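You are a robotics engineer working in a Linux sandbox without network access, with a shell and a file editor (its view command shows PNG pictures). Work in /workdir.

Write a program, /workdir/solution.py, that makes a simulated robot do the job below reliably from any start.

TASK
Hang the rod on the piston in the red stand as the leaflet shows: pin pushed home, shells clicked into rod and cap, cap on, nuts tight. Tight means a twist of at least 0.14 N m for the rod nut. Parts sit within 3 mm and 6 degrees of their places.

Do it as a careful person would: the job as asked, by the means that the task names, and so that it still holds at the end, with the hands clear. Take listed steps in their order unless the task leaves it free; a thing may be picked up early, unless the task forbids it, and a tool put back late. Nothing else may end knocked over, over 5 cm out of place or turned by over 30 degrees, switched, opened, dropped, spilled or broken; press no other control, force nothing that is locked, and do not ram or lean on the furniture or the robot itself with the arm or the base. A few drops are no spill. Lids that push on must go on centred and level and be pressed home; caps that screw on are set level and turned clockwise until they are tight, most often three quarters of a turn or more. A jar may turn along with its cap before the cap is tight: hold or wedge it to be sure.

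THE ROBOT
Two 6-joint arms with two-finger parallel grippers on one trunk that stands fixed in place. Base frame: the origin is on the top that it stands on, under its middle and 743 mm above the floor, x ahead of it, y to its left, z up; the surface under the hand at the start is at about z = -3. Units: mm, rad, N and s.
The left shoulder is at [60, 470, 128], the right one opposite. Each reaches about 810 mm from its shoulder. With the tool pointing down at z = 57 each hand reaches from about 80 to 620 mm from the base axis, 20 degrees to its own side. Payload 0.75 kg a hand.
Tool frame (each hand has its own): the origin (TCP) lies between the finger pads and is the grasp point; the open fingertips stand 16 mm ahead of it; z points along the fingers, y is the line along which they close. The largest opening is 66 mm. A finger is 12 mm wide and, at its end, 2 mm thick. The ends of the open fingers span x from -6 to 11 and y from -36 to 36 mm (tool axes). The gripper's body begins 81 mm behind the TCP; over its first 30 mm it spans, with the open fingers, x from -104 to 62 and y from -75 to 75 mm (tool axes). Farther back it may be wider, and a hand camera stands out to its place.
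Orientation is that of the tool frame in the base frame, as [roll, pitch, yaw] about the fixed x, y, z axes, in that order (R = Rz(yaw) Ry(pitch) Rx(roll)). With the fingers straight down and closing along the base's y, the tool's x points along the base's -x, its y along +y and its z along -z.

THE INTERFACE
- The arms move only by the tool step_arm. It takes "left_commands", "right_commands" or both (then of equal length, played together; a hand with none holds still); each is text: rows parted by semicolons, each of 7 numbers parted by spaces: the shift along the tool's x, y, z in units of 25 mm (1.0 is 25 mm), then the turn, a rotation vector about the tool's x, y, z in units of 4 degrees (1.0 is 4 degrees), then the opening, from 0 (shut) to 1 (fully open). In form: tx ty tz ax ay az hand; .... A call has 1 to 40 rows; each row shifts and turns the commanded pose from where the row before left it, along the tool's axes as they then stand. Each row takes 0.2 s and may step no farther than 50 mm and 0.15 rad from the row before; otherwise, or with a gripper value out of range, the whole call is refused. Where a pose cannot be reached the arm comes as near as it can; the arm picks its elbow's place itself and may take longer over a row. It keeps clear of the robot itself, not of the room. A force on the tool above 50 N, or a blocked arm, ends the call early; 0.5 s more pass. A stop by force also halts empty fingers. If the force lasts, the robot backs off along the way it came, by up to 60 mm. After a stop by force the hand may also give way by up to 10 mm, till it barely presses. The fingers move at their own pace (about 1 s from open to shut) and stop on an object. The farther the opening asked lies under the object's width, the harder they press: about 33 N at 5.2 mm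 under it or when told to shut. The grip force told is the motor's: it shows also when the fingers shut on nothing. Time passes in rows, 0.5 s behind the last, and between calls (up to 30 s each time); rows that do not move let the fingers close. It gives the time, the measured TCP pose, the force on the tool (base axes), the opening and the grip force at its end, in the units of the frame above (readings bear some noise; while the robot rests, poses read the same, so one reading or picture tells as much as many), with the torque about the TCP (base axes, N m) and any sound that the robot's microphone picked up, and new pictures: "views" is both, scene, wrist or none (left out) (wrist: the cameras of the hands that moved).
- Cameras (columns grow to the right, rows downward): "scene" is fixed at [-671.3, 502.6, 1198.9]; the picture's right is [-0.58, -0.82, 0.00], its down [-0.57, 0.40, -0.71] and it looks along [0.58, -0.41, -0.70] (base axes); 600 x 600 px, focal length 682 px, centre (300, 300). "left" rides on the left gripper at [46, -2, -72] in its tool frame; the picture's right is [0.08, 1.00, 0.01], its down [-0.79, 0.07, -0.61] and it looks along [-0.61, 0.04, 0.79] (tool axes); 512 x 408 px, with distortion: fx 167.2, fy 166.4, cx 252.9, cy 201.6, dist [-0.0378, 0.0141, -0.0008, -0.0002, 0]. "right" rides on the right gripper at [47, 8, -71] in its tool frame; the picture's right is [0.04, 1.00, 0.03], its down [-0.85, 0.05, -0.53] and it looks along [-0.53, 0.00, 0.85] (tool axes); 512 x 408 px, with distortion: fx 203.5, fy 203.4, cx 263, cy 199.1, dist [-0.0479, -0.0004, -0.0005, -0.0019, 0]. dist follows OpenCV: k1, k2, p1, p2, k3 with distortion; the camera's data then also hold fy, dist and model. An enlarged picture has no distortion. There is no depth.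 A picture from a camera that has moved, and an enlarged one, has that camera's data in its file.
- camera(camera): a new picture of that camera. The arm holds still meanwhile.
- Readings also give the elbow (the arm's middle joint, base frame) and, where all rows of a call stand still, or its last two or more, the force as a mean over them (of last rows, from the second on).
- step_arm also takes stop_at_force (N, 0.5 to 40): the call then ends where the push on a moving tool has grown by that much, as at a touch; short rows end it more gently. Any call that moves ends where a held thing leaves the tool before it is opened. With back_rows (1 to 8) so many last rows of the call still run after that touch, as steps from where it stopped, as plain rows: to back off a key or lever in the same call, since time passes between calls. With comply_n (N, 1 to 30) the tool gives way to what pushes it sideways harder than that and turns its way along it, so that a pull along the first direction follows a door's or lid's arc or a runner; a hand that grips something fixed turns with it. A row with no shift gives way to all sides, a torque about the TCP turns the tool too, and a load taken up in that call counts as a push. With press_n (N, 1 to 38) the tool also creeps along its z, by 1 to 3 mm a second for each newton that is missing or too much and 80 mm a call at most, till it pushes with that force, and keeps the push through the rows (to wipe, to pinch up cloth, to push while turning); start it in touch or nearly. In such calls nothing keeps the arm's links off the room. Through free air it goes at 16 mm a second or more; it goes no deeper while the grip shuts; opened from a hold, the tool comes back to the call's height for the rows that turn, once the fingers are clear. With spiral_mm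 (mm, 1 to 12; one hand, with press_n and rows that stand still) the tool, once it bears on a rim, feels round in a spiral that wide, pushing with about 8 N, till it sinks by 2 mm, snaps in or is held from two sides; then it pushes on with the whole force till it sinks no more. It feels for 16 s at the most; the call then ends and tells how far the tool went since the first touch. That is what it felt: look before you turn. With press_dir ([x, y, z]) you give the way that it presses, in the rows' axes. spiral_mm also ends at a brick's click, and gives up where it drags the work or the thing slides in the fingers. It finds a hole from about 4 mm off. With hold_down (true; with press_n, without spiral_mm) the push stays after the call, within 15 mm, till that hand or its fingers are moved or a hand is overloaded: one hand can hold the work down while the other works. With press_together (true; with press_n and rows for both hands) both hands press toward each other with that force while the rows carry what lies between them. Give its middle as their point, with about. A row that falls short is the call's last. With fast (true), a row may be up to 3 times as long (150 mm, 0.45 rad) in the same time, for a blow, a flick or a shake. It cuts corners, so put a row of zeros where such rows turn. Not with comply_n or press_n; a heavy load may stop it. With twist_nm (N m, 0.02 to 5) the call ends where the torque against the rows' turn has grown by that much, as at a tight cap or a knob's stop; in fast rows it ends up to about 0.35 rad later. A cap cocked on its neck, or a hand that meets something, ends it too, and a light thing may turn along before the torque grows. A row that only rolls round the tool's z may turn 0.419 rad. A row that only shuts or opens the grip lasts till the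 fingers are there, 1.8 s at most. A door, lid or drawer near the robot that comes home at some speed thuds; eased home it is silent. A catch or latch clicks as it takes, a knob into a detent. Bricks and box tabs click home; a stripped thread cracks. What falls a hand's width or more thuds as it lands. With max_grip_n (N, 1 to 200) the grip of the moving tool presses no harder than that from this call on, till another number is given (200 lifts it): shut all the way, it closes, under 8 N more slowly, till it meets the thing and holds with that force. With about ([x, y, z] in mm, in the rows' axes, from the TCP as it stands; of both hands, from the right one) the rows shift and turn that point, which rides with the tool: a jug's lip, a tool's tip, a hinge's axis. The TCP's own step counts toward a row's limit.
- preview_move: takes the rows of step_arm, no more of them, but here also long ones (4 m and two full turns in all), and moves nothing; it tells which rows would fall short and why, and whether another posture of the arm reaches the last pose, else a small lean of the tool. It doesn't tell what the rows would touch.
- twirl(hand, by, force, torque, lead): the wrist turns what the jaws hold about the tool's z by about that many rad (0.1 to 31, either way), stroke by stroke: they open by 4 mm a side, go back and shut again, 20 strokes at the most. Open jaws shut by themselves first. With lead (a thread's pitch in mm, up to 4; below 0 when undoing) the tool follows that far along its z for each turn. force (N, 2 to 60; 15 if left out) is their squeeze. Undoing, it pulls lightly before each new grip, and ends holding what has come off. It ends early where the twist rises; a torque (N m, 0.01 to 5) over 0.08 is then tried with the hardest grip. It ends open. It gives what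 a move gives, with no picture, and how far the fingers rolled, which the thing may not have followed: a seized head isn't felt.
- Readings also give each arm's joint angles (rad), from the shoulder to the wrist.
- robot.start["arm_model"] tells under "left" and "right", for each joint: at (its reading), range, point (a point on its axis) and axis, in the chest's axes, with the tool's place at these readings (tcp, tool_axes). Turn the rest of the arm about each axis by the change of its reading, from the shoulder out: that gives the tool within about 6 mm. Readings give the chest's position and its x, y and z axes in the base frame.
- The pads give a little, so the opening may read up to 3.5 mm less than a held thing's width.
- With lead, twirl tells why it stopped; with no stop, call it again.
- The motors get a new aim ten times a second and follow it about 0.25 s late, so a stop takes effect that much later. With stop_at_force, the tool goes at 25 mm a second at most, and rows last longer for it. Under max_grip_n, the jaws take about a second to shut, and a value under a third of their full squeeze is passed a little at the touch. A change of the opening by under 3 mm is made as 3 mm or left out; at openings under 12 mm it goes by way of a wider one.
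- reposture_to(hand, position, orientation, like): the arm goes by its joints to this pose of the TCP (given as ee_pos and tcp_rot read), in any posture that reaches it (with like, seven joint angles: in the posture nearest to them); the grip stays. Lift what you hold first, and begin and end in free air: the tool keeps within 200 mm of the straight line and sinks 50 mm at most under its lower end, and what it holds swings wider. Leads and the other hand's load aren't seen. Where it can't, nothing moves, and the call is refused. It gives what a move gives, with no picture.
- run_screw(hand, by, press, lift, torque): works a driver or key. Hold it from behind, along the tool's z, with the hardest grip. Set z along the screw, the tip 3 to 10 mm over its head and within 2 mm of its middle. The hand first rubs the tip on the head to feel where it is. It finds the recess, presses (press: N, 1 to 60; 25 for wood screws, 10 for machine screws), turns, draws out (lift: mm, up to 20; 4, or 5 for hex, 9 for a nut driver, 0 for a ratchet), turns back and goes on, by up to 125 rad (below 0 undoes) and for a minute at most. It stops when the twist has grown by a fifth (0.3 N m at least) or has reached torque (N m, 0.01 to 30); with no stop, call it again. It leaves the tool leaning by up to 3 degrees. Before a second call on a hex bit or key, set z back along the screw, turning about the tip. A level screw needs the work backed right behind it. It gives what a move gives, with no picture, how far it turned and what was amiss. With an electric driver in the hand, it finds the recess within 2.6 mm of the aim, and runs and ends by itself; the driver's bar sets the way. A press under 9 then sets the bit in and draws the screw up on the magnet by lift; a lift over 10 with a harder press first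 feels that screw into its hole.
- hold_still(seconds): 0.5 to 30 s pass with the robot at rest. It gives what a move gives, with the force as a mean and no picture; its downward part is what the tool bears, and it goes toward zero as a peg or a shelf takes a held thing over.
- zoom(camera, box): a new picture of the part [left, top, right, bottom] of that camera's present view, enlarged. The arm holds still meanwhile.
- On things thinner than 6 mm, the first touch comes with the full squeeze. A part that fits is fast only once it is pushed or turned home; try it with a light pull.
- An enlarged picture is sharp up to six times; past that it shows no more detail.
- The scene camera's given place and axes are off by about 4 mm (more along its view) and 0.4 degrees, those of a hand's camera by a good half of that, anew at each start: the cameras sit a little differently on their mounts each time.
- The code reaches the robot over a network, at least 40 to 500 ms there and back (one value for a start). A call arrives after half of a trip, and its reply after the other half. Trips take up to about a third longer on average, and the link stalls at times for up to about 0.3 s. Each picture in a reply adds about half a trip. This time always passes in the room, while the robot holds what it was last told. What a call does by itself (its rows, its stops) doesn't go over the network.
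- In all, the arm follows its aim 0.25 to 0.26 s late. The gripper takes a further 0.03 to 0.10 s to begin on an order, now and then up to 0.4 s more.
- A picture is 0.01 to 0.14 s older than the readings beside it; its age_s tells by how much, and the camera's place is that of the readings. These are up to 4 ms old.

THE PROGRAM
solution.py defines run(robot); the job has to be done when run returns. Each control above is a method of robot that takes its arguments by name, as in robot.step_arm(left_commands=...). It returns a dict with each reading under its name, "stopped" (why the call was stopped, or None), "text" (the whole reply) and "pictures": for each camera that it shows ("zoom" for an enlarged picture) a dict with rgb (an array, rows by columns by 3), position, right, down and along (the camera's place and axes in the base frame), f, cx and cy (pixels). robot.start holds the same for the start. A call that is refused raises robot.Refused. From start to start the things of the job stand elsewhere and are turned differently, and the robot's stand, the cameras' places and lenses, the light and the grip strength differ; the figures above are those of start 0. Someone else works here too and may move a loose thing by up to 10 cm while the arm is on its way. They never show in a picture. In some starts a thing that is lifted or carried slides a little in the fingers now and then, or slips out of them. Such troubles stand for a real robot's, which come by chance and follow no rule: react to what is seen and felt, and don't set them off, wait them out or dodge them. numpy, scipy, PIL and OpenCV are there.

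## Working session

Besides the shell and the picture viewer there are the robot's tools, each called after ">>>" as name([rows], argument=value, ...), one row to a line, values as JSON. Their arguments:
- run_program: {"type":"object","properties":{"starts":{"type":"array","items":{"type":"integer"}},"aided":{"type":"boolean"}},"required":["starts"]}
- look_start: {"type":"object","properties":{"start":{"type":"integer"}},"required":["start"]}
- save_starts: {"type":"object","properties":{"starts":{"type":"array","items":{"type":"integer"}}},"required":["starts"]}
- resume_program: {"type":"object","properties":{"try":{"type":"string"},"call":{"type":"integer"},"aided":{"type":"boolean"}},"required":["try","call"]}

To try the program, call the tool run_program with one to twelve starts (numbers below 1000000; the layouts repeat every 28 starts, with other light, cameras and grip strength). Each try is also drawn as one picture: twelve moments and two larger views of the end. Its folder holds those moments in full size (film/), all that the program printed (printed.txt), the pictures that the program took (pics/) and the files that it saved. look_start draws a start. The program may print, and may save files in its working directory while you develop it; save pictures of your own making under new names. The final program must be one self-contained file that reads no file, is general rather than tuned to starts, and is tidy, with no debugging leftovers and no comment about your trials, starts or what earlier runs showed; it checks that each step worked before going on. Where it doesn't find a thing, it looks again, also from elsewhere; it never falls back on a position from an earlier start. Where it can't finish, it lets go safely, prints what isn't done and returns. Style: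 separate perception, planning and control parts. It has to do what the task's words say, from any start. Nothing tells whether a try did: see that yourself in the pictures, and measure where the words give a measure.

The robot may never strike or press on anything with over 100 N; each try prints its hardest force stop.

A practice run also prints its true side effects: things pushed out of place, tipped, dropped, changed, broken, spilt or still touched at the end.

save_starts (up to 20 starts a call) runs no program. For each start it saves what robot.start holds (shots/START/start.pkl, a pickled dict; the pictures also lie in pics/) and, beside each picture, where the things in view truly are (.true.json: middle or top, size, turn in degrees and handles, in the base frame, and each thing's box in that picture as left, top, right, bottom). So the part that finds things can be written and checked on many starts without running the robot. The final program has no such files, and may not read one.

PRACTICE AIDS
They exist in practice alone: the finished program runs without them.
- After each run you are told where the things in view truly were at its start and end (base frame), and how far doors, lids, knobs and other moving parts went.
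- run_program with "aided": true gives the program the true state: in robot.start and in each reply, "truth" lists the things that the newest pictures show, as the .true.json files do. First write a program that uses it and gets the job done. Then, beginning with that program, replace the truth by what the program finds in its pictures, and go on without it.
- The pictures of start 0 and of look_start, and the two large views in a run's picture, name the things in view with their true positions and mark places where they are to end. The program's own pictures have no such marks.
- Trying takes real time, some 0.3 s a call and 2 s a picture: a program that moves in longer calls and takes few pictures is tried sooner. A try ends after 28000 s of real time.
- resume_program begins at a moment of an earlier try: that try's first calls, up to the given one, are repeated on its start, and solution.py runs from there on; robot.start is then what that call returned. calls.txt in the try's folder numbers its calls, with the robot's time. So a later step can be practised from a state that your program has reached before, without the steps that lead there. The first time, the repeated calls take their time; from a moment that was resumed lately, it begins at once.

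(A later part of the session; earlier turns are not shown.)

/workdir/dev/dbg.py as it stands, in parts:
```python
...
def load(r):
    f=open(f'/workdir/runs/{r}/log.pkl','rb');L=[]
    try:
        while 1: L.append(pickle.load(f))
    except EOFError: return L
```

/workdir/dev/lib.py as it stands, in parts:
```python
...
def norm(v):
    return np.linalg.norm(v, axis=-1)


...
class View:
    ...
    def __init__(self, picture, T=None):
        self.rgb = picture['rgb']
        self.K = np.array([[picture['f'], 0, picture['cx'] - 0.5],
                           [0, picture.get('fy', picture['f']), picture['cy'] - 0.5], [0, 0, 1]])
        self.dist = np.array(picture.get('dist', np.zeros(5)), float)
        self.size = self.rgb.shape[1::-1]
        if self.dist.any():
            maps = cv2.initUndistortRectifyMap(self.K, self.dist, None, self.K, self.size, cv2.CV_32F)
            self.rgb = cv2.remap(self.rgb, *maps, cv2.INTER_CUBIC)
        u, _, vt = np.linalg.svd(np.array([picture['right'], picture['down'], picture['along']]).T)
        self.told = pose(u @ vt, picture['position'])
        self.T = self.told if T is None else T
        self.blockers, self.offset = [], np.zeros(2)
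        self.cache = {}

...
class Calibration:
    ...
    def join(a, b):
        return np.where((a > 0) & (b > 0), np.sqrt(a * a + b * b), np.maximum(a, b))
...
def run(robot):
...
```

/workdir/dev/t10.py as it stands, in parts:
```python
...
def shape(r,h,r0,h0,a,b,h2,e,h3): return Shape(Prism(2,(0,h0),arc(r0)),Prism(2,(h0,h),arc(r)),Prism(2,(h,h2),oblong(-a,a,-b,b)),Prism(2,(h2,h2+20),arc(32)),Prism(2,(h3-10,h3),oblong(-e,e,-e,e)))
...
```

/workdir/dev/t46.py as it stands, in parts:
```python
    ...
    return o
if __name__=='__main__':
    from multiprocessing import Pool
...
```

View /workdir/runs/065_start302/film.png

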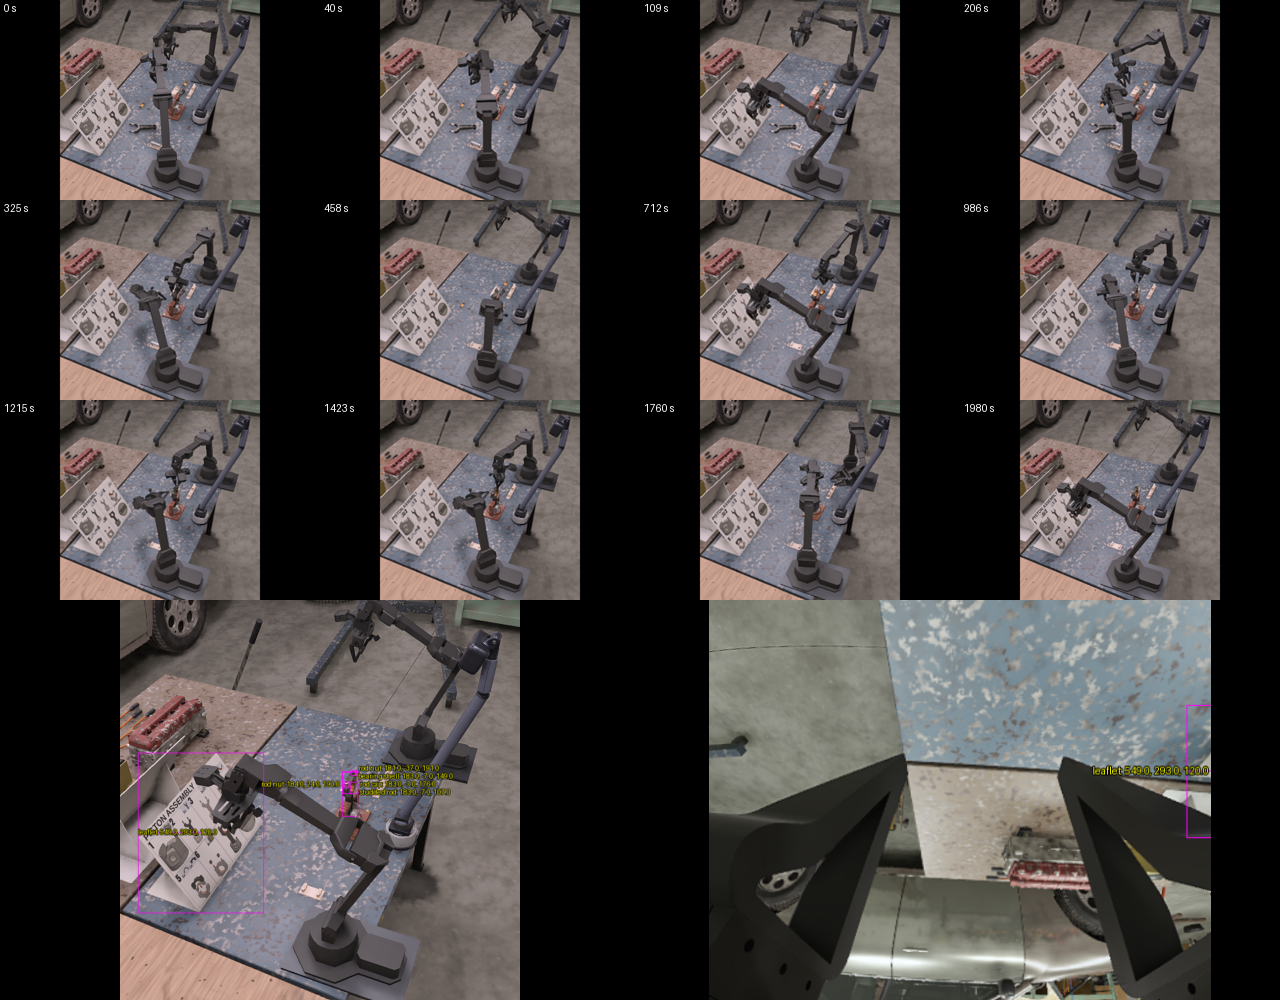

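```bash
cd /workdir; cat > dev/ends.py <<'E'
import cv2,glob,json,sys,numpy as np
def key(f): return int(f.split('/')[-1].split('_')[0])
def crop(run,p,half,last,want):
    best=None
    for f in sorted(glob.glob(f'runs/{run}/pics/*zoom.json'),key=key)[-last:]:
        j=json.load(open(f));d=np.array(p)-j['position'];z=d@j['along']
        if z<30: continue
        im=cv2.imread(f[:-4]+'png')
        if im is None: continue
        u,v=j['cx']+j['f']*(d@j['right'])/z,j['cy']+j['f']*(d@j['down'])/z;r=half*j['f']/z
        if not(r/2<u<im.shape[1]-r/2 and r/2<v<im.shape[0]-r/2): continue
        s=abs(d@want)/np.linalg.norm(d)*min(r,150)+key(f)*1e-3
        if best is None or s>best[0]: best=s,im,u,v,r,key(f)
    if best is None: return np.zeros((300,300,3),np.uint8)
    _,im,u,v,r,k=best;a=150/r
    o=cv2.warpAffine(im,np.array([[a,0,150-a*u],[0,a,150-a*v]]),(300,300),flags=cv2.INTER_CUBIC);o=(255*(o/255.)**.7).astype(np.uint8)
    return cv2.putText(o,f'{run[9:]} #{k}',(4,16),0,.5,(0,255,255),1)
def sheet(run,ends):
    for name,T in (('m',[crop(f'{run}_start{s}',(x,y,z-12),55,12,(1,0,0)) for s,(x,y,z,_) in ends.items()]),('m2',[crop(f'{run}_start{s}',(x,y,z),60,3,(1,0,0)) for s,(x,y,_,z) in ends.items()])):
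        T+=[np.zeros((300,300,3),np.uint8)]*(-len(T)%4)
        cv2.imwrite(f'view/{name}.png',np.vstack([np.hstack(T[i:i+4]) for i in range(0,len(T),4)]))
if __name__=='__main__':
    sheet('065',{294:(158,-49,188,43),295:(151,-28,180,41),296:(164,-7,192,44),297:(157,-18,173,36),298:(173,20,174,37),299:(153,-26,170,33),300:(119,3,190,39),301:(133,-64,163,32),302:(183,-7,176,34),303:(174,-6,170,37),304:(176,21,173,33)})
E
python3 dev/ends.py
```

```text
(no output)
```

View /workdir/view/m.png

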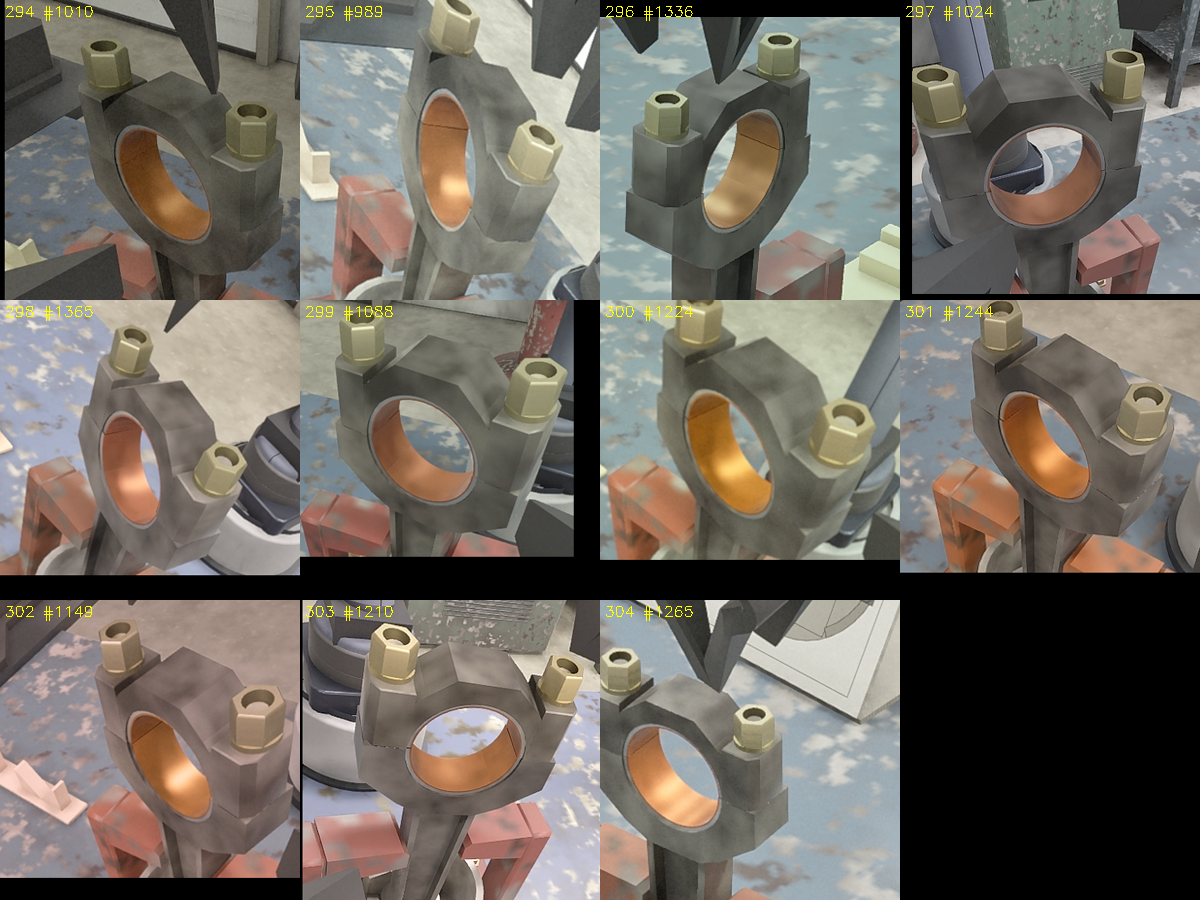

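```bash
cd /workdir; ls runs/065_start296; head -5 runs/065_start296/calls.txt; grep -n -i -E "stop|reach" runs/065_start296/calls.txt | cut -c1-200 | head; cat runs/065_start296/printed.txt | cut -c1-200; cat dev/where.py; cat dev/pics2.py; cat src/35_nuts.py
```

```text
calls.txt
film
film.png
pics
printed.txt
solution.py
1 2.8 s step_arm
2 5.8 s step_arm
3 7.2 s step_arm
4 11.9 s step_arm
5 12.0 s zoom
Trouble: the right arm stopped: stopped in row 2 (right hand): the force on the tool passed its limit at 50 N (the readings are from after the stop); the commanded pose is now the measured one.
Trouble: the left arm stopped: out of reach.
Trouble: the nut does not go onto its stud.
"""where.py RUN t0 t1: places at which the scene camera's zooms look"""
import glob,json,sys,numpy as np,cv2
r=sys.argv[1]
L=[l.split() for l in open(f'/workdir/runs/{r}/calls.txt')];L=[l for l in L if l[3]=='zoom']
F=sorted(glob.glob(f'/workdir/runs/{r}/pics/*_zoom.png'),key=lambda f:int(f.split('/')[-1].split('_')[0]))
last=None;o=[]
for l,f in zip(L,F):
    if not float(sys.argv[2])<float(l[1])<float(sys.argv[3]): continue
    j=json.load(open(f[:-4]+'.json'));p,a,rt,dn=(np.array(j[k]) for k in('position','along','right','down'))
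    if p[2]>560:
        d=a+rt*(300-j['cx'])/j['f']+dn*(300-j['cy'])/j['f'];x=p+d*(-5-p[2])/d[2];k=(int(x[0]//10*10),int(x[1]//10*10))
        if k!=last: o.append('%d:%d,%d'%(float(l[1]),*k))
        last=k
print(' '.join(o))
"""pics2.py RUN t0-t1 t0-t1 ...: montage of the zoom pictures in some time spans -> view/m.png"""
import sys,glob,cv2,numpy as np
r=sys.argv[1];sp=[tuple(map(float,a.split('-'))) for a in sys.argv[2:]]
L=[l.split() for l in open(f'/workdir/runs/{r}/calls.txt')];L=[l for l in L if l[3]=='zoom']
F=sorted(glob.glob(f'/workdir/runs/{r}/pics/*_zoom.png'),key=lambda f:int(f.split('/')[-1].split('_')[0]))
S=[(l,f) for l,f in zip(L,F) if any(a<=float(l[1])<=b for a,b in sp)];print(len(S));ims=[]
for l,f in S[:30]:
    im=cv2.resize(cv2.imread(f),(240,192),interpolation=cv2.INTER_AREA);cv2.putText(im,f'{l[0]} {l[1]}',(3,14),0,0.5,(0,255,255),1);ims.append(im)
ims+=[ims[0]*0]*(-len(ims)%5);cv2.imwrite('/workdir/view/m.png',np.vstack([np.hstack(ims[i:i+5]) for i in range(0,len(ims),5)]))
class NutRunner:
    """Runs the nuts down their studs with the fingers and tightens them."""

    STEP = 0.06  # rad by which a nut is turned between two readings of the twist
    FELT, TIGHT, ENOUGH = 0.12, 0.23, 0.29  # N m as read, of which some 0.06 are the wrist's own friction

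    def __init__(self, hands):
        self.hands, self.cell, self.kit = hands, hands.cell, hands.cell.kit

    def look(self, arm, nut):
        """Measures the rod, and a nut on it. Returns the nut's pose as this hand sees it."""
        rod = self.kit.rod
        views = self.cell.pictures(apply(nut.T, corners((-35, -35, -55), (35, 35, 25))), arm)
        ground = measure(rod, views, rod.T, (0.5, 0.5, 0.2, 0.02, 0.02, 0.06), 1., (0, 0, 0))
        rod.found(ground.T)
        stud = self.kit.stud(np.sign(nut.seat[1, 3]), nut.seat[2, 3] / self.kit.size)
        guess = rod.T @ stud @ turn(2, np.arctan2(nut.seat[1, 0], nut.seat[0, 0]))
        fit = measure(nut, ground.views, guess, (1, 1, 1, 0.01, 0.01, 0.3), 0.15)
        nut.found(fit.T, rod)
        return fit.seen_by(0)

    def height(self, nut):
        """How far a nut stands above the cap."""
        return nut.seat[2, 3] - (ROD_LENGTH + LUG_HEIGHT) * self.kit.size

    def circle(self, arm, T):
        """Joint readings, a step apart, that turn a gripped nut from pose T on, as far as the hand can still leave it."""
        space, hold = self.cell.space(arm, [self.kit.rod, self.kit.cap]), inv(T) @ arm.pose()
        path, bend = [arm.q], np.sign(arm.q[4])
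        while len(path) * self.STEP < 5.6:
            q = arm.cal.reading(screwed(T, len(path) * self.STEP) @ hold, bend, 0.12 if path[3:] else 0.03)
            if q is None or norm(q - path[-1]) > 0.3 or space.clearance(q) < 0:
                break
            path.append(q)
        while path and arm.cal.reading(backed(arm.cal.tool(path[-1]), Planner.LIFT + 4), bend, 0.11) is None:
            path.pop()
        return path[1:]

    def turn(self, arm, path, rest):
        """Follows a path, bearing lightly on the nut. Returns the twist against the hand at its end."""
        arm.bear(path, 4, TIP, rest)
        return -np.dot(self.cell.link.readings[arm.hand + '_wrist_torque'], arm.kin.fk(arm.q)[:3, 2])

    def stroke(self, arm, nut, T, height):
        """Turns a nut that is gripped at pose T, so high above the cap, and lets it go.

        Returns the greatest twist and the angle through which it was turned.
        """
        rod, width = self.kit.rod, arm.width
        T = frame(rod.T[:3, 2], T[:3, 1], T[:3, 3])
        arm.carry(None)
        nut.found(T, rod)
        hold, path = inv(arm.pose()) @ T, self.circle(arm, T)
        free = (height - 1) / PITCH * 2 * np.pi / self.STEP
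        done, felt, peak = 0, 0., 0.
        while done < len(path) and peak < self.ENOUGH and (arm.width < width + 0.6 or peak < self.FELT):
            ahead = 1 if felt > self.FELT else int(np.clip(free - done, 4, 24))
            felt = self.turn(arm, path[done:done + ahead][::-2][::-1], 4 if ahead == 1 else 0)
            done, peak = done + ahead, max(peak, felt)
            require(arm.width > width - 3, 'the nut has left the fingers')
        nut.found(arm.pose() @ hold, rod)
        self.hands.let_go(arm, Planner.LIFT)
        return peak, min(done, len(path)) * self.STEP

    def tighten(self, nut, play):
        """Turns a nut, stroke by stroke, until it bears on the cap and resists within so many rad of a new grip."""
        cell, arms = self.cell, self.cell.arms
        for _ in range(48):
            cell.things()
            plan = self.hands.planner.stroke(arms, nut, [self.kit.rod, self.kit.cap])
            require(plan, 'no hand can turn the nut')
            _, arm, grasp, path, q = plan[0]
            arm.set_fingers(grasp.width + 2 * grasp.spare)
            cell.travel(arm, q, 15)
            if len(arms) > 1:
                arms = [arm]
                cell.take_bearings(arm)
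                cell.face(cell.other(arm), [nut, self.kit.rod], nut.middle(), avoid=[T @ grasp.T for T in path[::2]])
            nut.found(path[0], self.kit.rod)
            T = self.look(arm, nut)
            if arm.cal.reading(T @ grasp.T, np.sign(q[4])) is None:
                T = T @ turn(2, -np.pi / 3)
            peak, angle = self.stroke(arm, nut, self.hands.close_on(arm, nut, T, grasp), self.height(nut))
            if peak > self.TIGHT and angle < play:
                self.look(arm, nut)
                return require(self.height(nut) < 1.5, 'the nut jams above the cap')
        raise Failed('the nut does not come tight')
```

```bash
cd /workdir; python3 - <<'E'
import itertools
L=[l.split() for l in open('runs/065_start296/calls.txt')]
print(' '.join('%s:%d@%d'%(k[0],len(g),float(g[0][1])) for k,g in ((k,list(g)) for k,g in itertools.groupby(L,key=lambda l:l[3])) if k=='step_arm' and len(g)>=12 and float(g[0][1])<1500))
E
python3 dev/where.py 065_start296 200 1400
```

```text
s:34@283 s:26@324 s:23@415 s:26@471 s:12@558 s:15@665 s:14@698 s:24@809 s:12@857 s:18@1251 s:17@1331 s:21@1399 s:13@1478
206:90,180 237:570,-240 276:330,-220 322:280,-160 373:180,300 409:160,-60 443:170,-60 504:190,-60 514:290,70 547:380,-280 557:370,-270 621:230,-470 652:310,-120 729:300,-100 759:500,-270 801:410,-330 807:410,-320 852:300,-340 893:410,-380 930:400,-350 939:150,20 989:140,-170 990:50,-70 991:230,-160 1004:190,-110 1026:60,30 1056:180,-110 1057:30,-70 1066:270,20 1112:250,-160 1112:250,-40 1113:260,-170 1114:190,40 1122:60,-190 1152:70,-370 1152:130,-340 1160:230,-260 1161:130,-180 1168:270,-200 1193:280,-270 1238:410,-280 1290:420,-290 1378:420,-80
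```

```bash
cd /workdir; python3 dev/pics2.py 065_start296 500-935
```

```text
67
```

View /workdir/view/m.png

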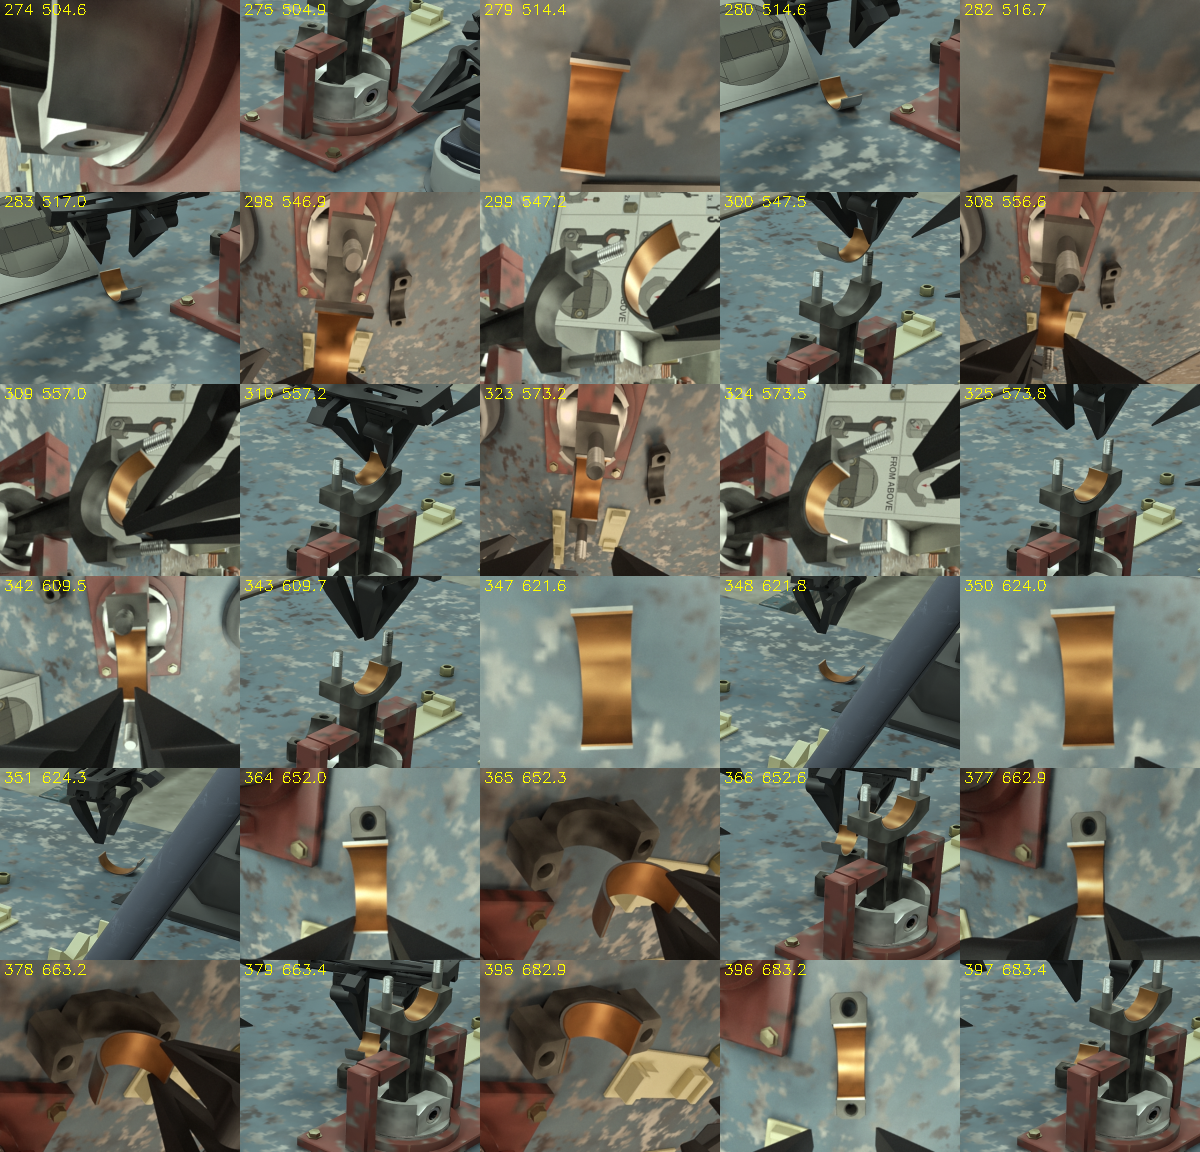

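```bash
cd /workdir; python3 - <<'E'
L=[l.split() for l in open('runs/065_start296/calls.txt')]
for a,b in ((573,622),(683,760)):
    print(' '.join('%s%.1f'%(l[3][0],float(l[1])-float(p[1])) for p,l in zip(L,L[1:]) if a<float(l[1])<b));print()
E
python3 dev/pics2.py 065_start296 684-765
```

```text
z0.2 z0.3 z0.3 s2.6 s5.7 s8.8 s2.3 c0.2 s3.0 s0.9 s0.9 s1.1 s1.2 s1.3 s1.3 s1.1 s1.1 s1.5 s2.5 z0.2 z0.2 s9.5 s1.7 c0.2 z0.5 z0.2

z0.3 z0.2 s2.8 s7.7 s1.6 c0.1 s2.8 s0.9 s1.1 s1.1 s1.3 s1.3 s1.3 s1.3 s1.3 s1.3 s1.3 s1.3 s1.5 s2.5 z0.3 z0.3 s10.8 s1.7 c0.1 z0.5 z0.3 s1.9 z0.2 z0.2 s2.6 s0.9 s1.1 s1.6 s2.7 s3.2 r1.3 s3.5 s1.7 s6.9 c0.2 c0.3 z0.5 z0.3 z0.2

12
```

View /workdir/view/m.png

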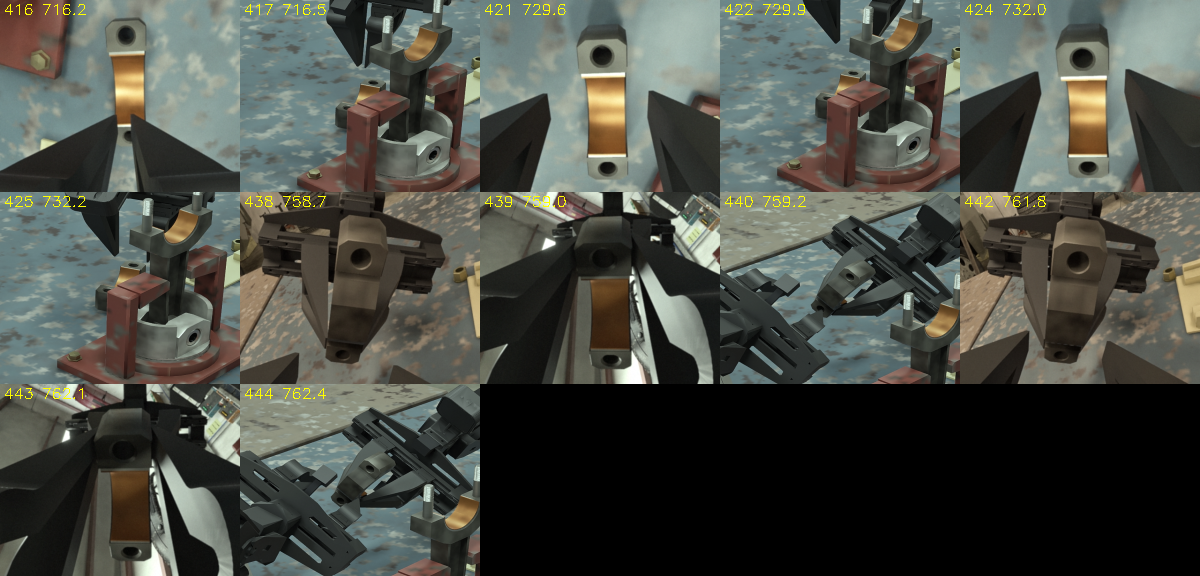

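```bash
cd /workdir; python3 - <<'E'
L=[l.split() for l in open('runs/065_start296/calls.txt')]
D=[(float(l[1]),l[3][0],float(l[1])-float(p[1])) for p,l in zip(L,L[1:])]
for a,b in ((0,130),(370,506),(780,1245)):
    o=[];last=0
    for t,k,d in D:
        if a<t<b:
            if k in 'zc':
                if t-last>3: o.append('\n[%d]'%t if 0 else '[%d]'%t)
                last=t
            else: o.append(('r' if k=='r' else '')+'%.1f'%d)
    print(' '.join(o));print()
E
```

```text
3.0 1.4 4.7 [12] 4.3 [17] 3.2 1.9 [22] 2.6 1.6 3.8 [32] 5.9 [38] 8.6 [46] 9.1 1.3 [57] 7.9 [65] 3.8 [69] 5.9 3.5 [79] 3.4 1.8 [84] 2.6 1.6 4.1 [93] 6.0 [99] 8.7 [108] 9.3 1.2 [119] 8.1 [127]

10.2 1.7 [372] 1.9 2.7 0.9 0.9 0.9 1.3 0.9 1.5 2.7 5.4 r1.4 2.9 [397] 9.0 1.7 [408] 2.1 0.9 0.9 [413] 2.0 0.9 1.1 1.0 1.1 1.1 1.3 1.3 1.3 1.4 1.2 1.4 1.3 1.3 1.0 1.2 1.0 1.1 1.2 1.0 1.5 1.5 2.2 [443] 3.6 3.4 r1.4 8.7 1.1 7.9 [470] 1.6 0.9 1.1 1.3 1.3 1.3 1.3 1.3 1.3 1.3 1.3 1.3 1.3 1.3 1.2 1.3 1.3 1.3 1.1 1.3 1.3 1.4 1.2 1.3 1.7 2.1 [504]

8.8 1.3 [785] 4.8 r1.3 6.7 1.7 [800] 2.7 0.9 0.9 0.9 [806] 2.3 1.1 1.1 1.1 1.1 1.1 1.0 1.1 1.1 1.3 1.3 1.1 1.0 1.4 1.1 1.2 1.1 1.1 1.3 1.3 1.3 1.5 1.5 2.8 [838] 10.6 1.8 [852] 1.8 2.9 0.9 0.8 1.1 0.9 0.9 0.9 0.9 1.4 2.7 5.6 6.9 [881] 9.7 1.7 [892] 2.0 0.9 0.9 0.9 0.9 0.9 0.9 1.0 0.9 1.0 [904] 1.8 1.1 1.1 1.1 1.1 1.1 1.3 1.3 [914] 3.5 3.1 2.6 1.5 1.9 1.5 [929] 6.7 1.7 [938] 8.9 1.1 [949] 8.9 7.9 [966] 9.0 3.5 [980] [989] 9.4 2.1 [1002] 9.5 1.1 8.9 1.5 [1025] 9.0 1.0 [1036] 9.2 3.3 [1049] [1055] 7.5 [1065] 5.9 [1072] 9.0 2.2 [1084] 6.3 8.9 3.3 [1103] [1111] 7.1 [1121] 6.1 [1128] 7.4 [1137] 5.1 [1143] [1152] 6.2 [1159] 5.6 [1167] 4.2 [1172] 5.1 [1178] 4.7 [1183] [1193] 10.3 2.0 [1205] 1.8 2.6 0.9 0.9 0.9 1.1 0.9 0.9 1.5 2.7 6.8 [1228] 9.1 [1237] 1.8 1.0 0.8 0.9 1.1
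```

```bash
cd /workdir; python3 - <<'E'
L=[l.split() for l in open('runs/065_start296/calls.txt')]
D=[(float(l[1]),l[3][0],float(l[1])-float(p[1])) for p,l in zip(L,L[1:])]
for a,b in ((1228,1620),):
    o=[];last=0
    for t,k,d in D:
        if a<t<b:
            if k in 'zc':
                if t-last>3: o.append('[%d]'%t)
                last=t
            else: o.append(('r' if k=='r' else '')+'%.1f'%d)
    print(' '.join(o));print()
E
python3 dev/pics2.py 065_start296 1236-1440
```

```text
6.8 [1228] 9.1 [1237] 1.8 1.0 0.8 0.9 1.1 0.9 0.9 0.9 0.9 1.1 [1249] 1.6 0.9 0.9 0.9 1.0 0.9 0.9 0.9 1.1 1.1 1.4 1.5 1.3 1.4 7.1 1.5 1.5 2.1 [1277] 6.5 [1284] 2.0 1.0 0.9 [1289] 1.5 1.0 0.9 1.1 1.1 1.2 1.3 1.4 1.1 1.3 [1302] 2.7 1.5 1.1 1.3 15.4 3.4 [1328] 2.6 0.9 0.9 1.1 1.2 1.1 1.0 1.2 1.0 1.3 1.3 1.3 1.5 1.3 3.2 27.0 1.3 [1377] 1.9 2.5 1.0 0.8 0.9 0.9 0.9 0.9 0.9 1.5 2.8 2.7 [1396] 2.5 0.9 0.9 1.0 0.8 1.0 0.8 1.1 1.1 1.1 1.1 1.1 1.3 1.2 1.4 1.5 1.4 2.9 8.1 7.4 1.8 [1437] 1.9 2.7 0.9 0.8 0.9 0.9 0.9 1.5 2.6 4.3 [1456] 10.0 3.4 1.9 [1471] 2.0 0.9 [1475] 1.6 1.0 0.8 0.9 0.9 0.9 1.0 1.2 1.1 1.0 1.2 1.1 1.1 [1490] 3.8 3.2 2.0 1.6 1.5 1.6 [1504] 3.7 8.9 2.5 6.4 [1527] 5.8 2.0 [1535] 2.3 1.0 0.9 0.9 0.9 0.9 0.9 0.9 0.8 1.5 3.2 3.1 3.1 1.7 2.3 1.5 1.5 1.7 1.7 8.8 4.3 [1580] 2.4 0.9 0.9 1.1 0.9 0.9 0.8 0.9 0.9 1.1 0.9 0.9 0.9 1.5 3.1 3.2 3.1 2.3 1.5 1.5 1.6 1.7

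21
```

View /workdir/view/m.png

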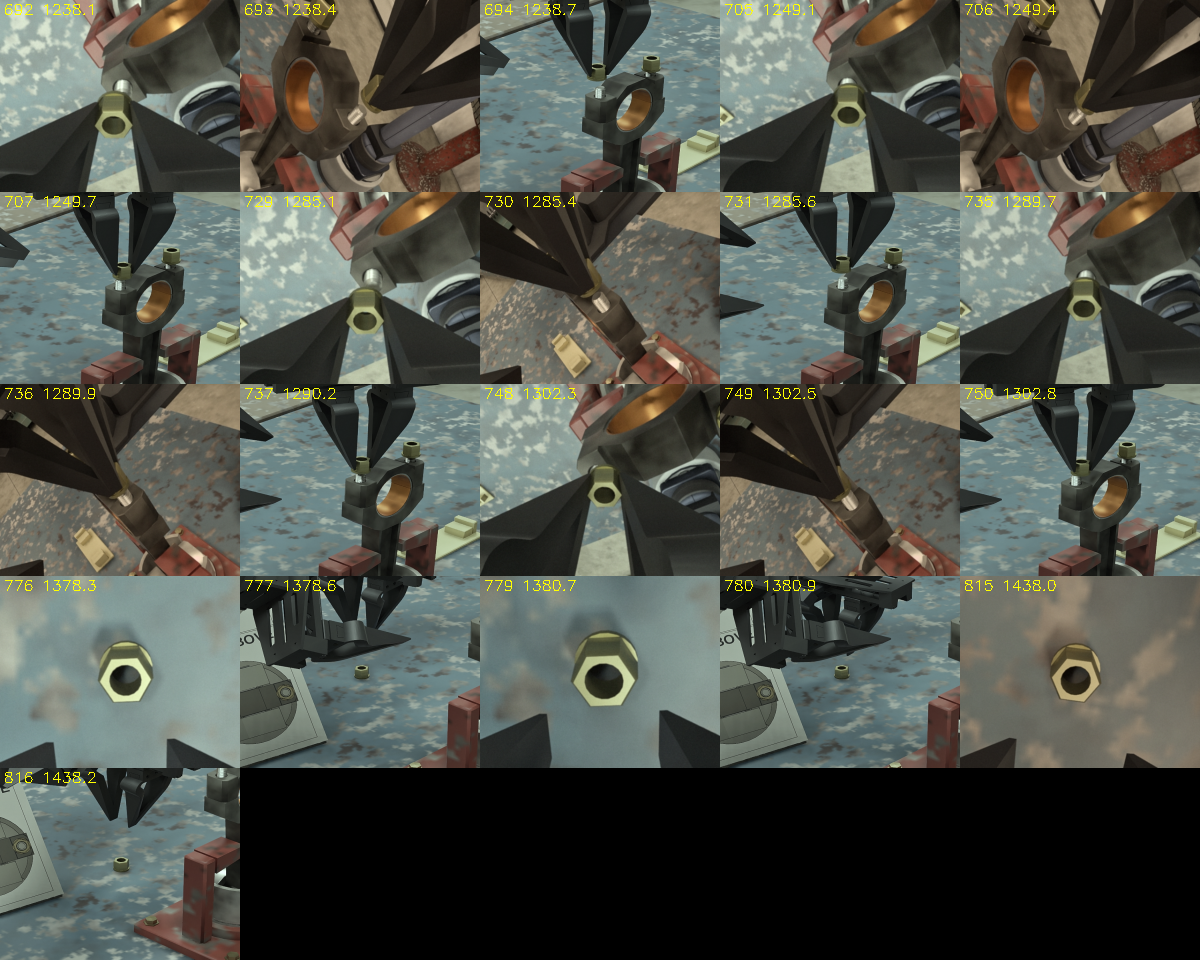

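```bash
cd /workdir/dev; cat ../src/22_space.py | sed -n 60,210p; cat ../src/20_kinematics.py | sed -n 1,84p; ls ../runs | grep -E "start(268|240|212|184|156|128|100)$"
```

```text
                    + [(x, y, z, 23) for x, z in ((-78, -121), (-100, -112)) for y in (-9, 9)]
                    + [(*apply(seat, [0, 0, -11]), 16)])


def link_balls(points, T):
    """The wrist, the forearm and the upper arm."""
    shoulder, elbow, wrist = points[1:4]
    runs = ((wrist + T[:3, 2] * 50, wrist, [42] * 3), (wrist * 0.85 + elbow * 0.15, elbow, [38, 38, 32, 32, 32, 36, 50]),
            (elbow * 0.85 + shoulder * 0.15, elbow * 0.4 + shoulder * 0.6, [40] * 4))
    return np.vstack([np.column_stack([np.linspace(a, b, len(radii)), radii]) for a, b, radii in runs])


class Space:
    """What one arm has to keep clear of.

    Only the fingers and the load may come up to the blocks that are there to be touched.
    """

    SWEEP = np.array([520, 520, 420, 220, 220, 120])  # mm that the hand moves per rad of each joint
    SHOULDER_TORQUE = 11.2  # N m that the shoulder lifts with ease
    GUARD = (2, 14, 4.5)  # mm that the robot keeps between its body and the hand, the forearm and the fingers

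    def __init__(self, arm, blocks, touched, balls):
        self.cal, self.kin, self.shunned = arm.cal, arm.kin, arm.shunned
        self.blocks, self.hard, self.balls = np.array(blocks + touched), len(blocks), balls
        self.guarded = np.array(robot_blocks(np.eye(4), [arm.footing()]))
        self.hand, self.fingers, self.tips, self.weight = hand_balls(arm.cal.seat()), None, None, 0.

    def gripping(self, width, load=(), weight=0.):
        """This space for fingers at some width, with the points of a load in the tool's frame and its weight."""
        space = copy.copy(self)
        space.fingers, space.weight = finger_balls(width), weight
        space.tips = np.vstack([space.fingers, np.pad(np.reshape(load, (-1, 3)), ((0, 0), (0, 1)))])
        return space

    def body(self, q, true=True):
        """Balls that cover the hand, the links, and the fingers with their load; if not true, as the robot has them."""
        T, points = self.cal.chain(q) if true else self.kin.chain(q)[:2]
        links, tips = (link_balls(points, T), self.tips) if true else (link_balls(points, T)[:-4], self.fingers)
        return placed(T, self.hand), links, placed(T, tips)

    def clearances(self, q):
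        """The room that the arm has to things, to the other arm, to the robot's body and to itself.

        The robot guards its own body by the uncorrected readings.
        """
        hand, links, tips = self.body(q)
        guarded = np.vstack([balls + [0, 0, 0, more] for balls, more in zip(self.body(q, False), self.GUARD)])
        return np.array([block_distances(self.blocks, np.vstack([hand, links[:-2]])).min(),
                         block_distances(self.blocks[:self.hard], tips).min(),
                         ball_clearance(np.vstack([hand, links, tips]), self.balls),
                         3 * block_distances(self.guarded, guarded).min(),
                         3 * (ball_clearance(np.vstack([hand, tips]), links[3:]) - 10)])

    def clearance(self, q):
        return self.clearances(q).min()

    def strain(self, q):
        """Cost of a posture: near the joints' ends, with a straight wrist, stretched out, heavy or unlucky before."""
        room = np.minimum(q - self.kin.low, self.kin.high - q)
        return (np.sum(np.maximum(1 - room / 0.25, 0)) * 2 + np.interp(abs(q[4]), [0.2, 0.25, 0.45], [99, 3, 0])
                + max(0.9 - q[2], 0) * 3 + 0.15 * abs(q[3]) + 0.05 * abs(q[5]) + 0.2 * (q[4] < 0)
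                + 6 * max(abs(self.kin.gravity(q, 1.3 * self.weight)[1]) - self.SHOULDER_TORQUE, 0)
                + sum(3 * np.exp(-norm(q - bad) / 0.4) for bad in self.shunned))

    def least_strain(self, T):
        postures = (self.kin.ik(T, bend) for bend in (1, -1))
        return min((self.strain(q) for q in postures if self.kin.within_limits(q)), default=np.inf)

    def rate(self, poses):
        """Cost of passing through some tool poses in one posture, and the joints at the first."""
        best = np.inf, None
        for bend in (1, -1):
            joints = list(itertools.takewhile(lambda q: q is not None, (self.cal.reading(T, bend) for T in poses)))
            if len(joints) < len(poses) or np.abs(np.diff(joints, axis=0)).max(initial=0) > 0.8:
                continue
            cost = max(self.strain(q) for q in joints)
            if cost < best[0]:
                room = min(self.clearance(q) for q in joints)
                cost += 6 * np.exp(-room / 5) + 0.5 * np.exp(-room / 25) + 5 * max(-room, 0)
                if room > -4 and cost < best[0]:
                    best = cost, joints[0]
        return best

    def route(self, start, goal):
        """Corners of a clear path through joint space, with ample room if there is such a path."""
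        try:
            return self.route_with(start, goal, 22)
        except Failed:
            return self.route_with(start, goal, 10)

    def route_with(self, start, goal, margin):
        """Corners of a path that leaves so many mm of room; it needs less close to its ends."""
        ends = [(q, self.clearances(q) - 3) for q in (start, goal)]

        def reach(a, b):
            """The farthest clear point on the way from a to b."""
            length, done, last = max(norm((b - a) * self.SWEEP), 1e-6), 0., a
            while True:
                q = b if done >= length else a + (b - a) * done / length
                needed = np.minimum(*[room + 0.1 * norm((q - end) * self.SWEEP) for end, room in ends])
                spare = np.min(self.clearances(q) - np.minimum(needed, margin))
                if spare < 0:
                    return last
                if q is b:
                    return b
                done, last = done + max(spare, 7), q if abs(q[4]) > 0.2 else last

        route, ahead = [start], self.connect(start, goal, reach)
        while len(ahead) > 1:
            skip = next(i for i in range(len(ahead) - 1, 0, -1) if i == 1 or reach(ahead[0], ahead[i]) is ahead[i])
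            ahead = ahead[skip:]
            route.append(ahead[0])
        return route

    def connect(self, start, goal, reach):
        """Grows a tree of clear moves from each end until the two meet."""
        if reach(start, goal) is goal:
            return [start, goal]
        random = np.random.default_rng(len(self.shunned))
        trees = [[start]], [[goal]]
        for attempt in range(240):
            near, far = trees[attempt % 2], trees[1 - attempt % 2]
            if attempt < 6:
                end = near[0][0]
                aim = self.cal.reading(shift(EZ * 50 * (1 + attempt // 2)) @ self.cal.tool(end), np.sign(end[4]))
            else:
                aim = start + (goal - start) * random.random() - np.array([0, 0.5, 0.1, 0, 0, 0]) * random.random()
                aim = aim + random.standard_normal(6) * (0.1 + attempt / 200)
            if not self.kin.within_limits(aim, 0.1) or abs(aim[4]) < 0.2:
                continue
            grown = []
            for tree in (near, far):
                branch = min(tree, key=lambda path: norm((path[-1] - aim) * self.SWEEP))
                aim = reach(branch[-1], aim)
                grown.append(branch + [aim])
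                tree.append(grown[-1])
            if grown[0][-1] is grown[1][-1]:
                path = grown[0] + grown[1][-2::-1]
                return path if path[0] is start else path[::-1]
        raise Failed(f'the {self.kin.hand} arm finds no clear way')


def eased(route):
    """Rows of joint angles along a route, slow at each corner."""
    rows = []
    for a, b in zip(route, route[1:]):
        count = int(max(norm((b - a) * Space.SWEEP) / 34, np.abs(b - a).max() / 0.1)) + 2
        t = np.linspace(0, 1, count + 1)[1:]
        rows += list(a + np.outer(0.35 * t + 0.65 * (1 - np.cos(np.pi * t)) / 2, b - a))
    return rows
# ======================================================================================
# PLANNING
# ======================================================================================

class Kinematics:
    """One arm as its motors know it. The left arm's angles are mirrored to match the right's."""

    FLANGE = np.array([[0, 0, 1], [0, 1, 0], [-1, 0, 0.]])

    def __init__(self, hand, start):
        model = start['arm_model'][hand]
        points = np.array(model['point'])
        self.hand = hand
        self.sign = np.array([-1, 1, 1, -1, 1, -1.]) if hand == 'left' else np.ones(6)
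        self.shoulder = points[1] + start['chest position']
        upper = points[3] - points[1]
        self.upper = norm(upper)
        self.fore = norm(points[5] - points[3])
        self.reach = norm(model['tcp'] - points[5])
        heading = rot(2, model['at'][0] * self.sign[0])[:, 0]
        self.crank = np.arctan2(upper @ heading, upper[2]) - model['at'][1]
        self.low, self.high = np.delete(model['range'], 2, axis=0).T
        self.low[2] = self.crank + 0.15  # the elbow is never to be quite straight

    def chain(self, q):
        """The tool's pose, and a point on each joint's axis with that axis."""
        R1 = rot(2, q[0])
        elbow = self.shoulder + R1 @ rot(1, q[1] + self.crank)[:, 2] * self.upper
        R3 = R1 @ rot(1, q[1] + q[2] - np.pi / 2)
        wrist = elbow + R3[:, 0] * self.fore
        R4 = R3 @ rot(0, q[3])
        R5 = R4 @ rot(1, q[4])
        T = pose(R5 @ rot(0, q[5]) @ self.FLANGE, wrist + R5[:, 0] * self.reach)
        points = np.array([self.shoulder, self.shoulder, elbow, wrist, wrist, wrist])
        return T, points, np.array([EZ, R1[:, 1], R1[:, 1], R3[:, 0], R4[:, 1], R5[:, 0]])

    def fk(self, q):
        return self.chain(q)[0]

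    def jacobian(self, q, point=(0, 0, 0)):
        T, points, axes = self.chain(q)
        return np.vstack([np.cross(axes, apply(T, point) - points).T, axes.T])

    def gravity(self, q, weight=0.):
        """Rough torques (N m) of the arm's own weight, and of a weight in the fingers."""
        T, points, axes = self.chain(q)
        links = ((0.79, points[1] + (points[2] - points[1]) * 0.87, 2),
                 (0.73, points[2] + (points[3] - points[2]) * 0.62, 3),
                 (0.95, points[3] + T[:3, 2] * 85 - T[:3, 0] * 8, 6), (weight / 9.81, T[:3, 3], 6))
        torque = np.zeros(6)
        for mass, centre, n in links:
            lever = (centre - points[:n]) * mass * 9.81e-3
            torque[:n] += lever[:, 0] * axes[:n, 1] - lever[:, 1] * axes[:n, 0]
        return torque

    def ik(self, T, bend=1):
        """Joint angles for a tool pose, with the wrist bent down (1) or up (-1); None when too far."""
        w = T[:3, 3] - self.reach * T[:3, 2] - self.shoulder
        a, b, d = self.upper, self.fore, norm(w)
        if not 60 < d < a + b - 0.5:
            return None
        q1 = np.arctan2(w[1], w[0])
        q2 = (np.arctan2(np.hypot(w[0], w[1]), w[2]) - self.crank
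              - np.arccos((a * a + d * d - b * b) / (2 * a * d)))
        q3 = np.arccos((d * d - a * a - b * b) / (2 * a * b)) + self.crank
        M = bend * (rot(2, q1) @ rot(1, q2 + q3 - np.pi / 2)).T @ T[:3, :3] @ self.FLANGE.T
        return np.array([q1, q2, q3, np.arctan2(M[1, 0], -M[2, 0]),
                         bend * np.arccos(np.clip(bend * M[0, 0], -1, 1)), np.arctan2(M[0, 1], M[0, 2])])

    def within_limits(self, q, margin=0.05):
        return q is not None and bool(np.all((q > self.low + margin) & (q < self.high - margin)))

    def read(self, reply):
        """Joint angles from a reply; the finer position reading sharpens the rounded angles."""
        q = np.delete(reply[self.hand + '_joint angles'], 2) * self.sign
        T, F = self.read_pose(reply), self.fk(q)
        error = np.r_[T[:3, 3] - F[:3, 3], untwist(pose(T[:3, :3] @ F[:3, :3].T))[3:]]
        weight = np.repeat([0.012, 1], 3)
        A = np.vstack([self.jacobian(q) * weight[:, None], np.eye(6)])
        return q + np.linalg.lstsq(A, np.r_[error * weight, np.zeros(6)], rcond=None)[0]

    def read_pose(self, reply):
        R = Rotation.from_euler('xyz', reply[self.hand + '_tcp_rot']).as_matrix()
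        return pose(R, reply[self.hand + '_ee_pos'])
044_start100
049_start212
059_start268
060_start268
```

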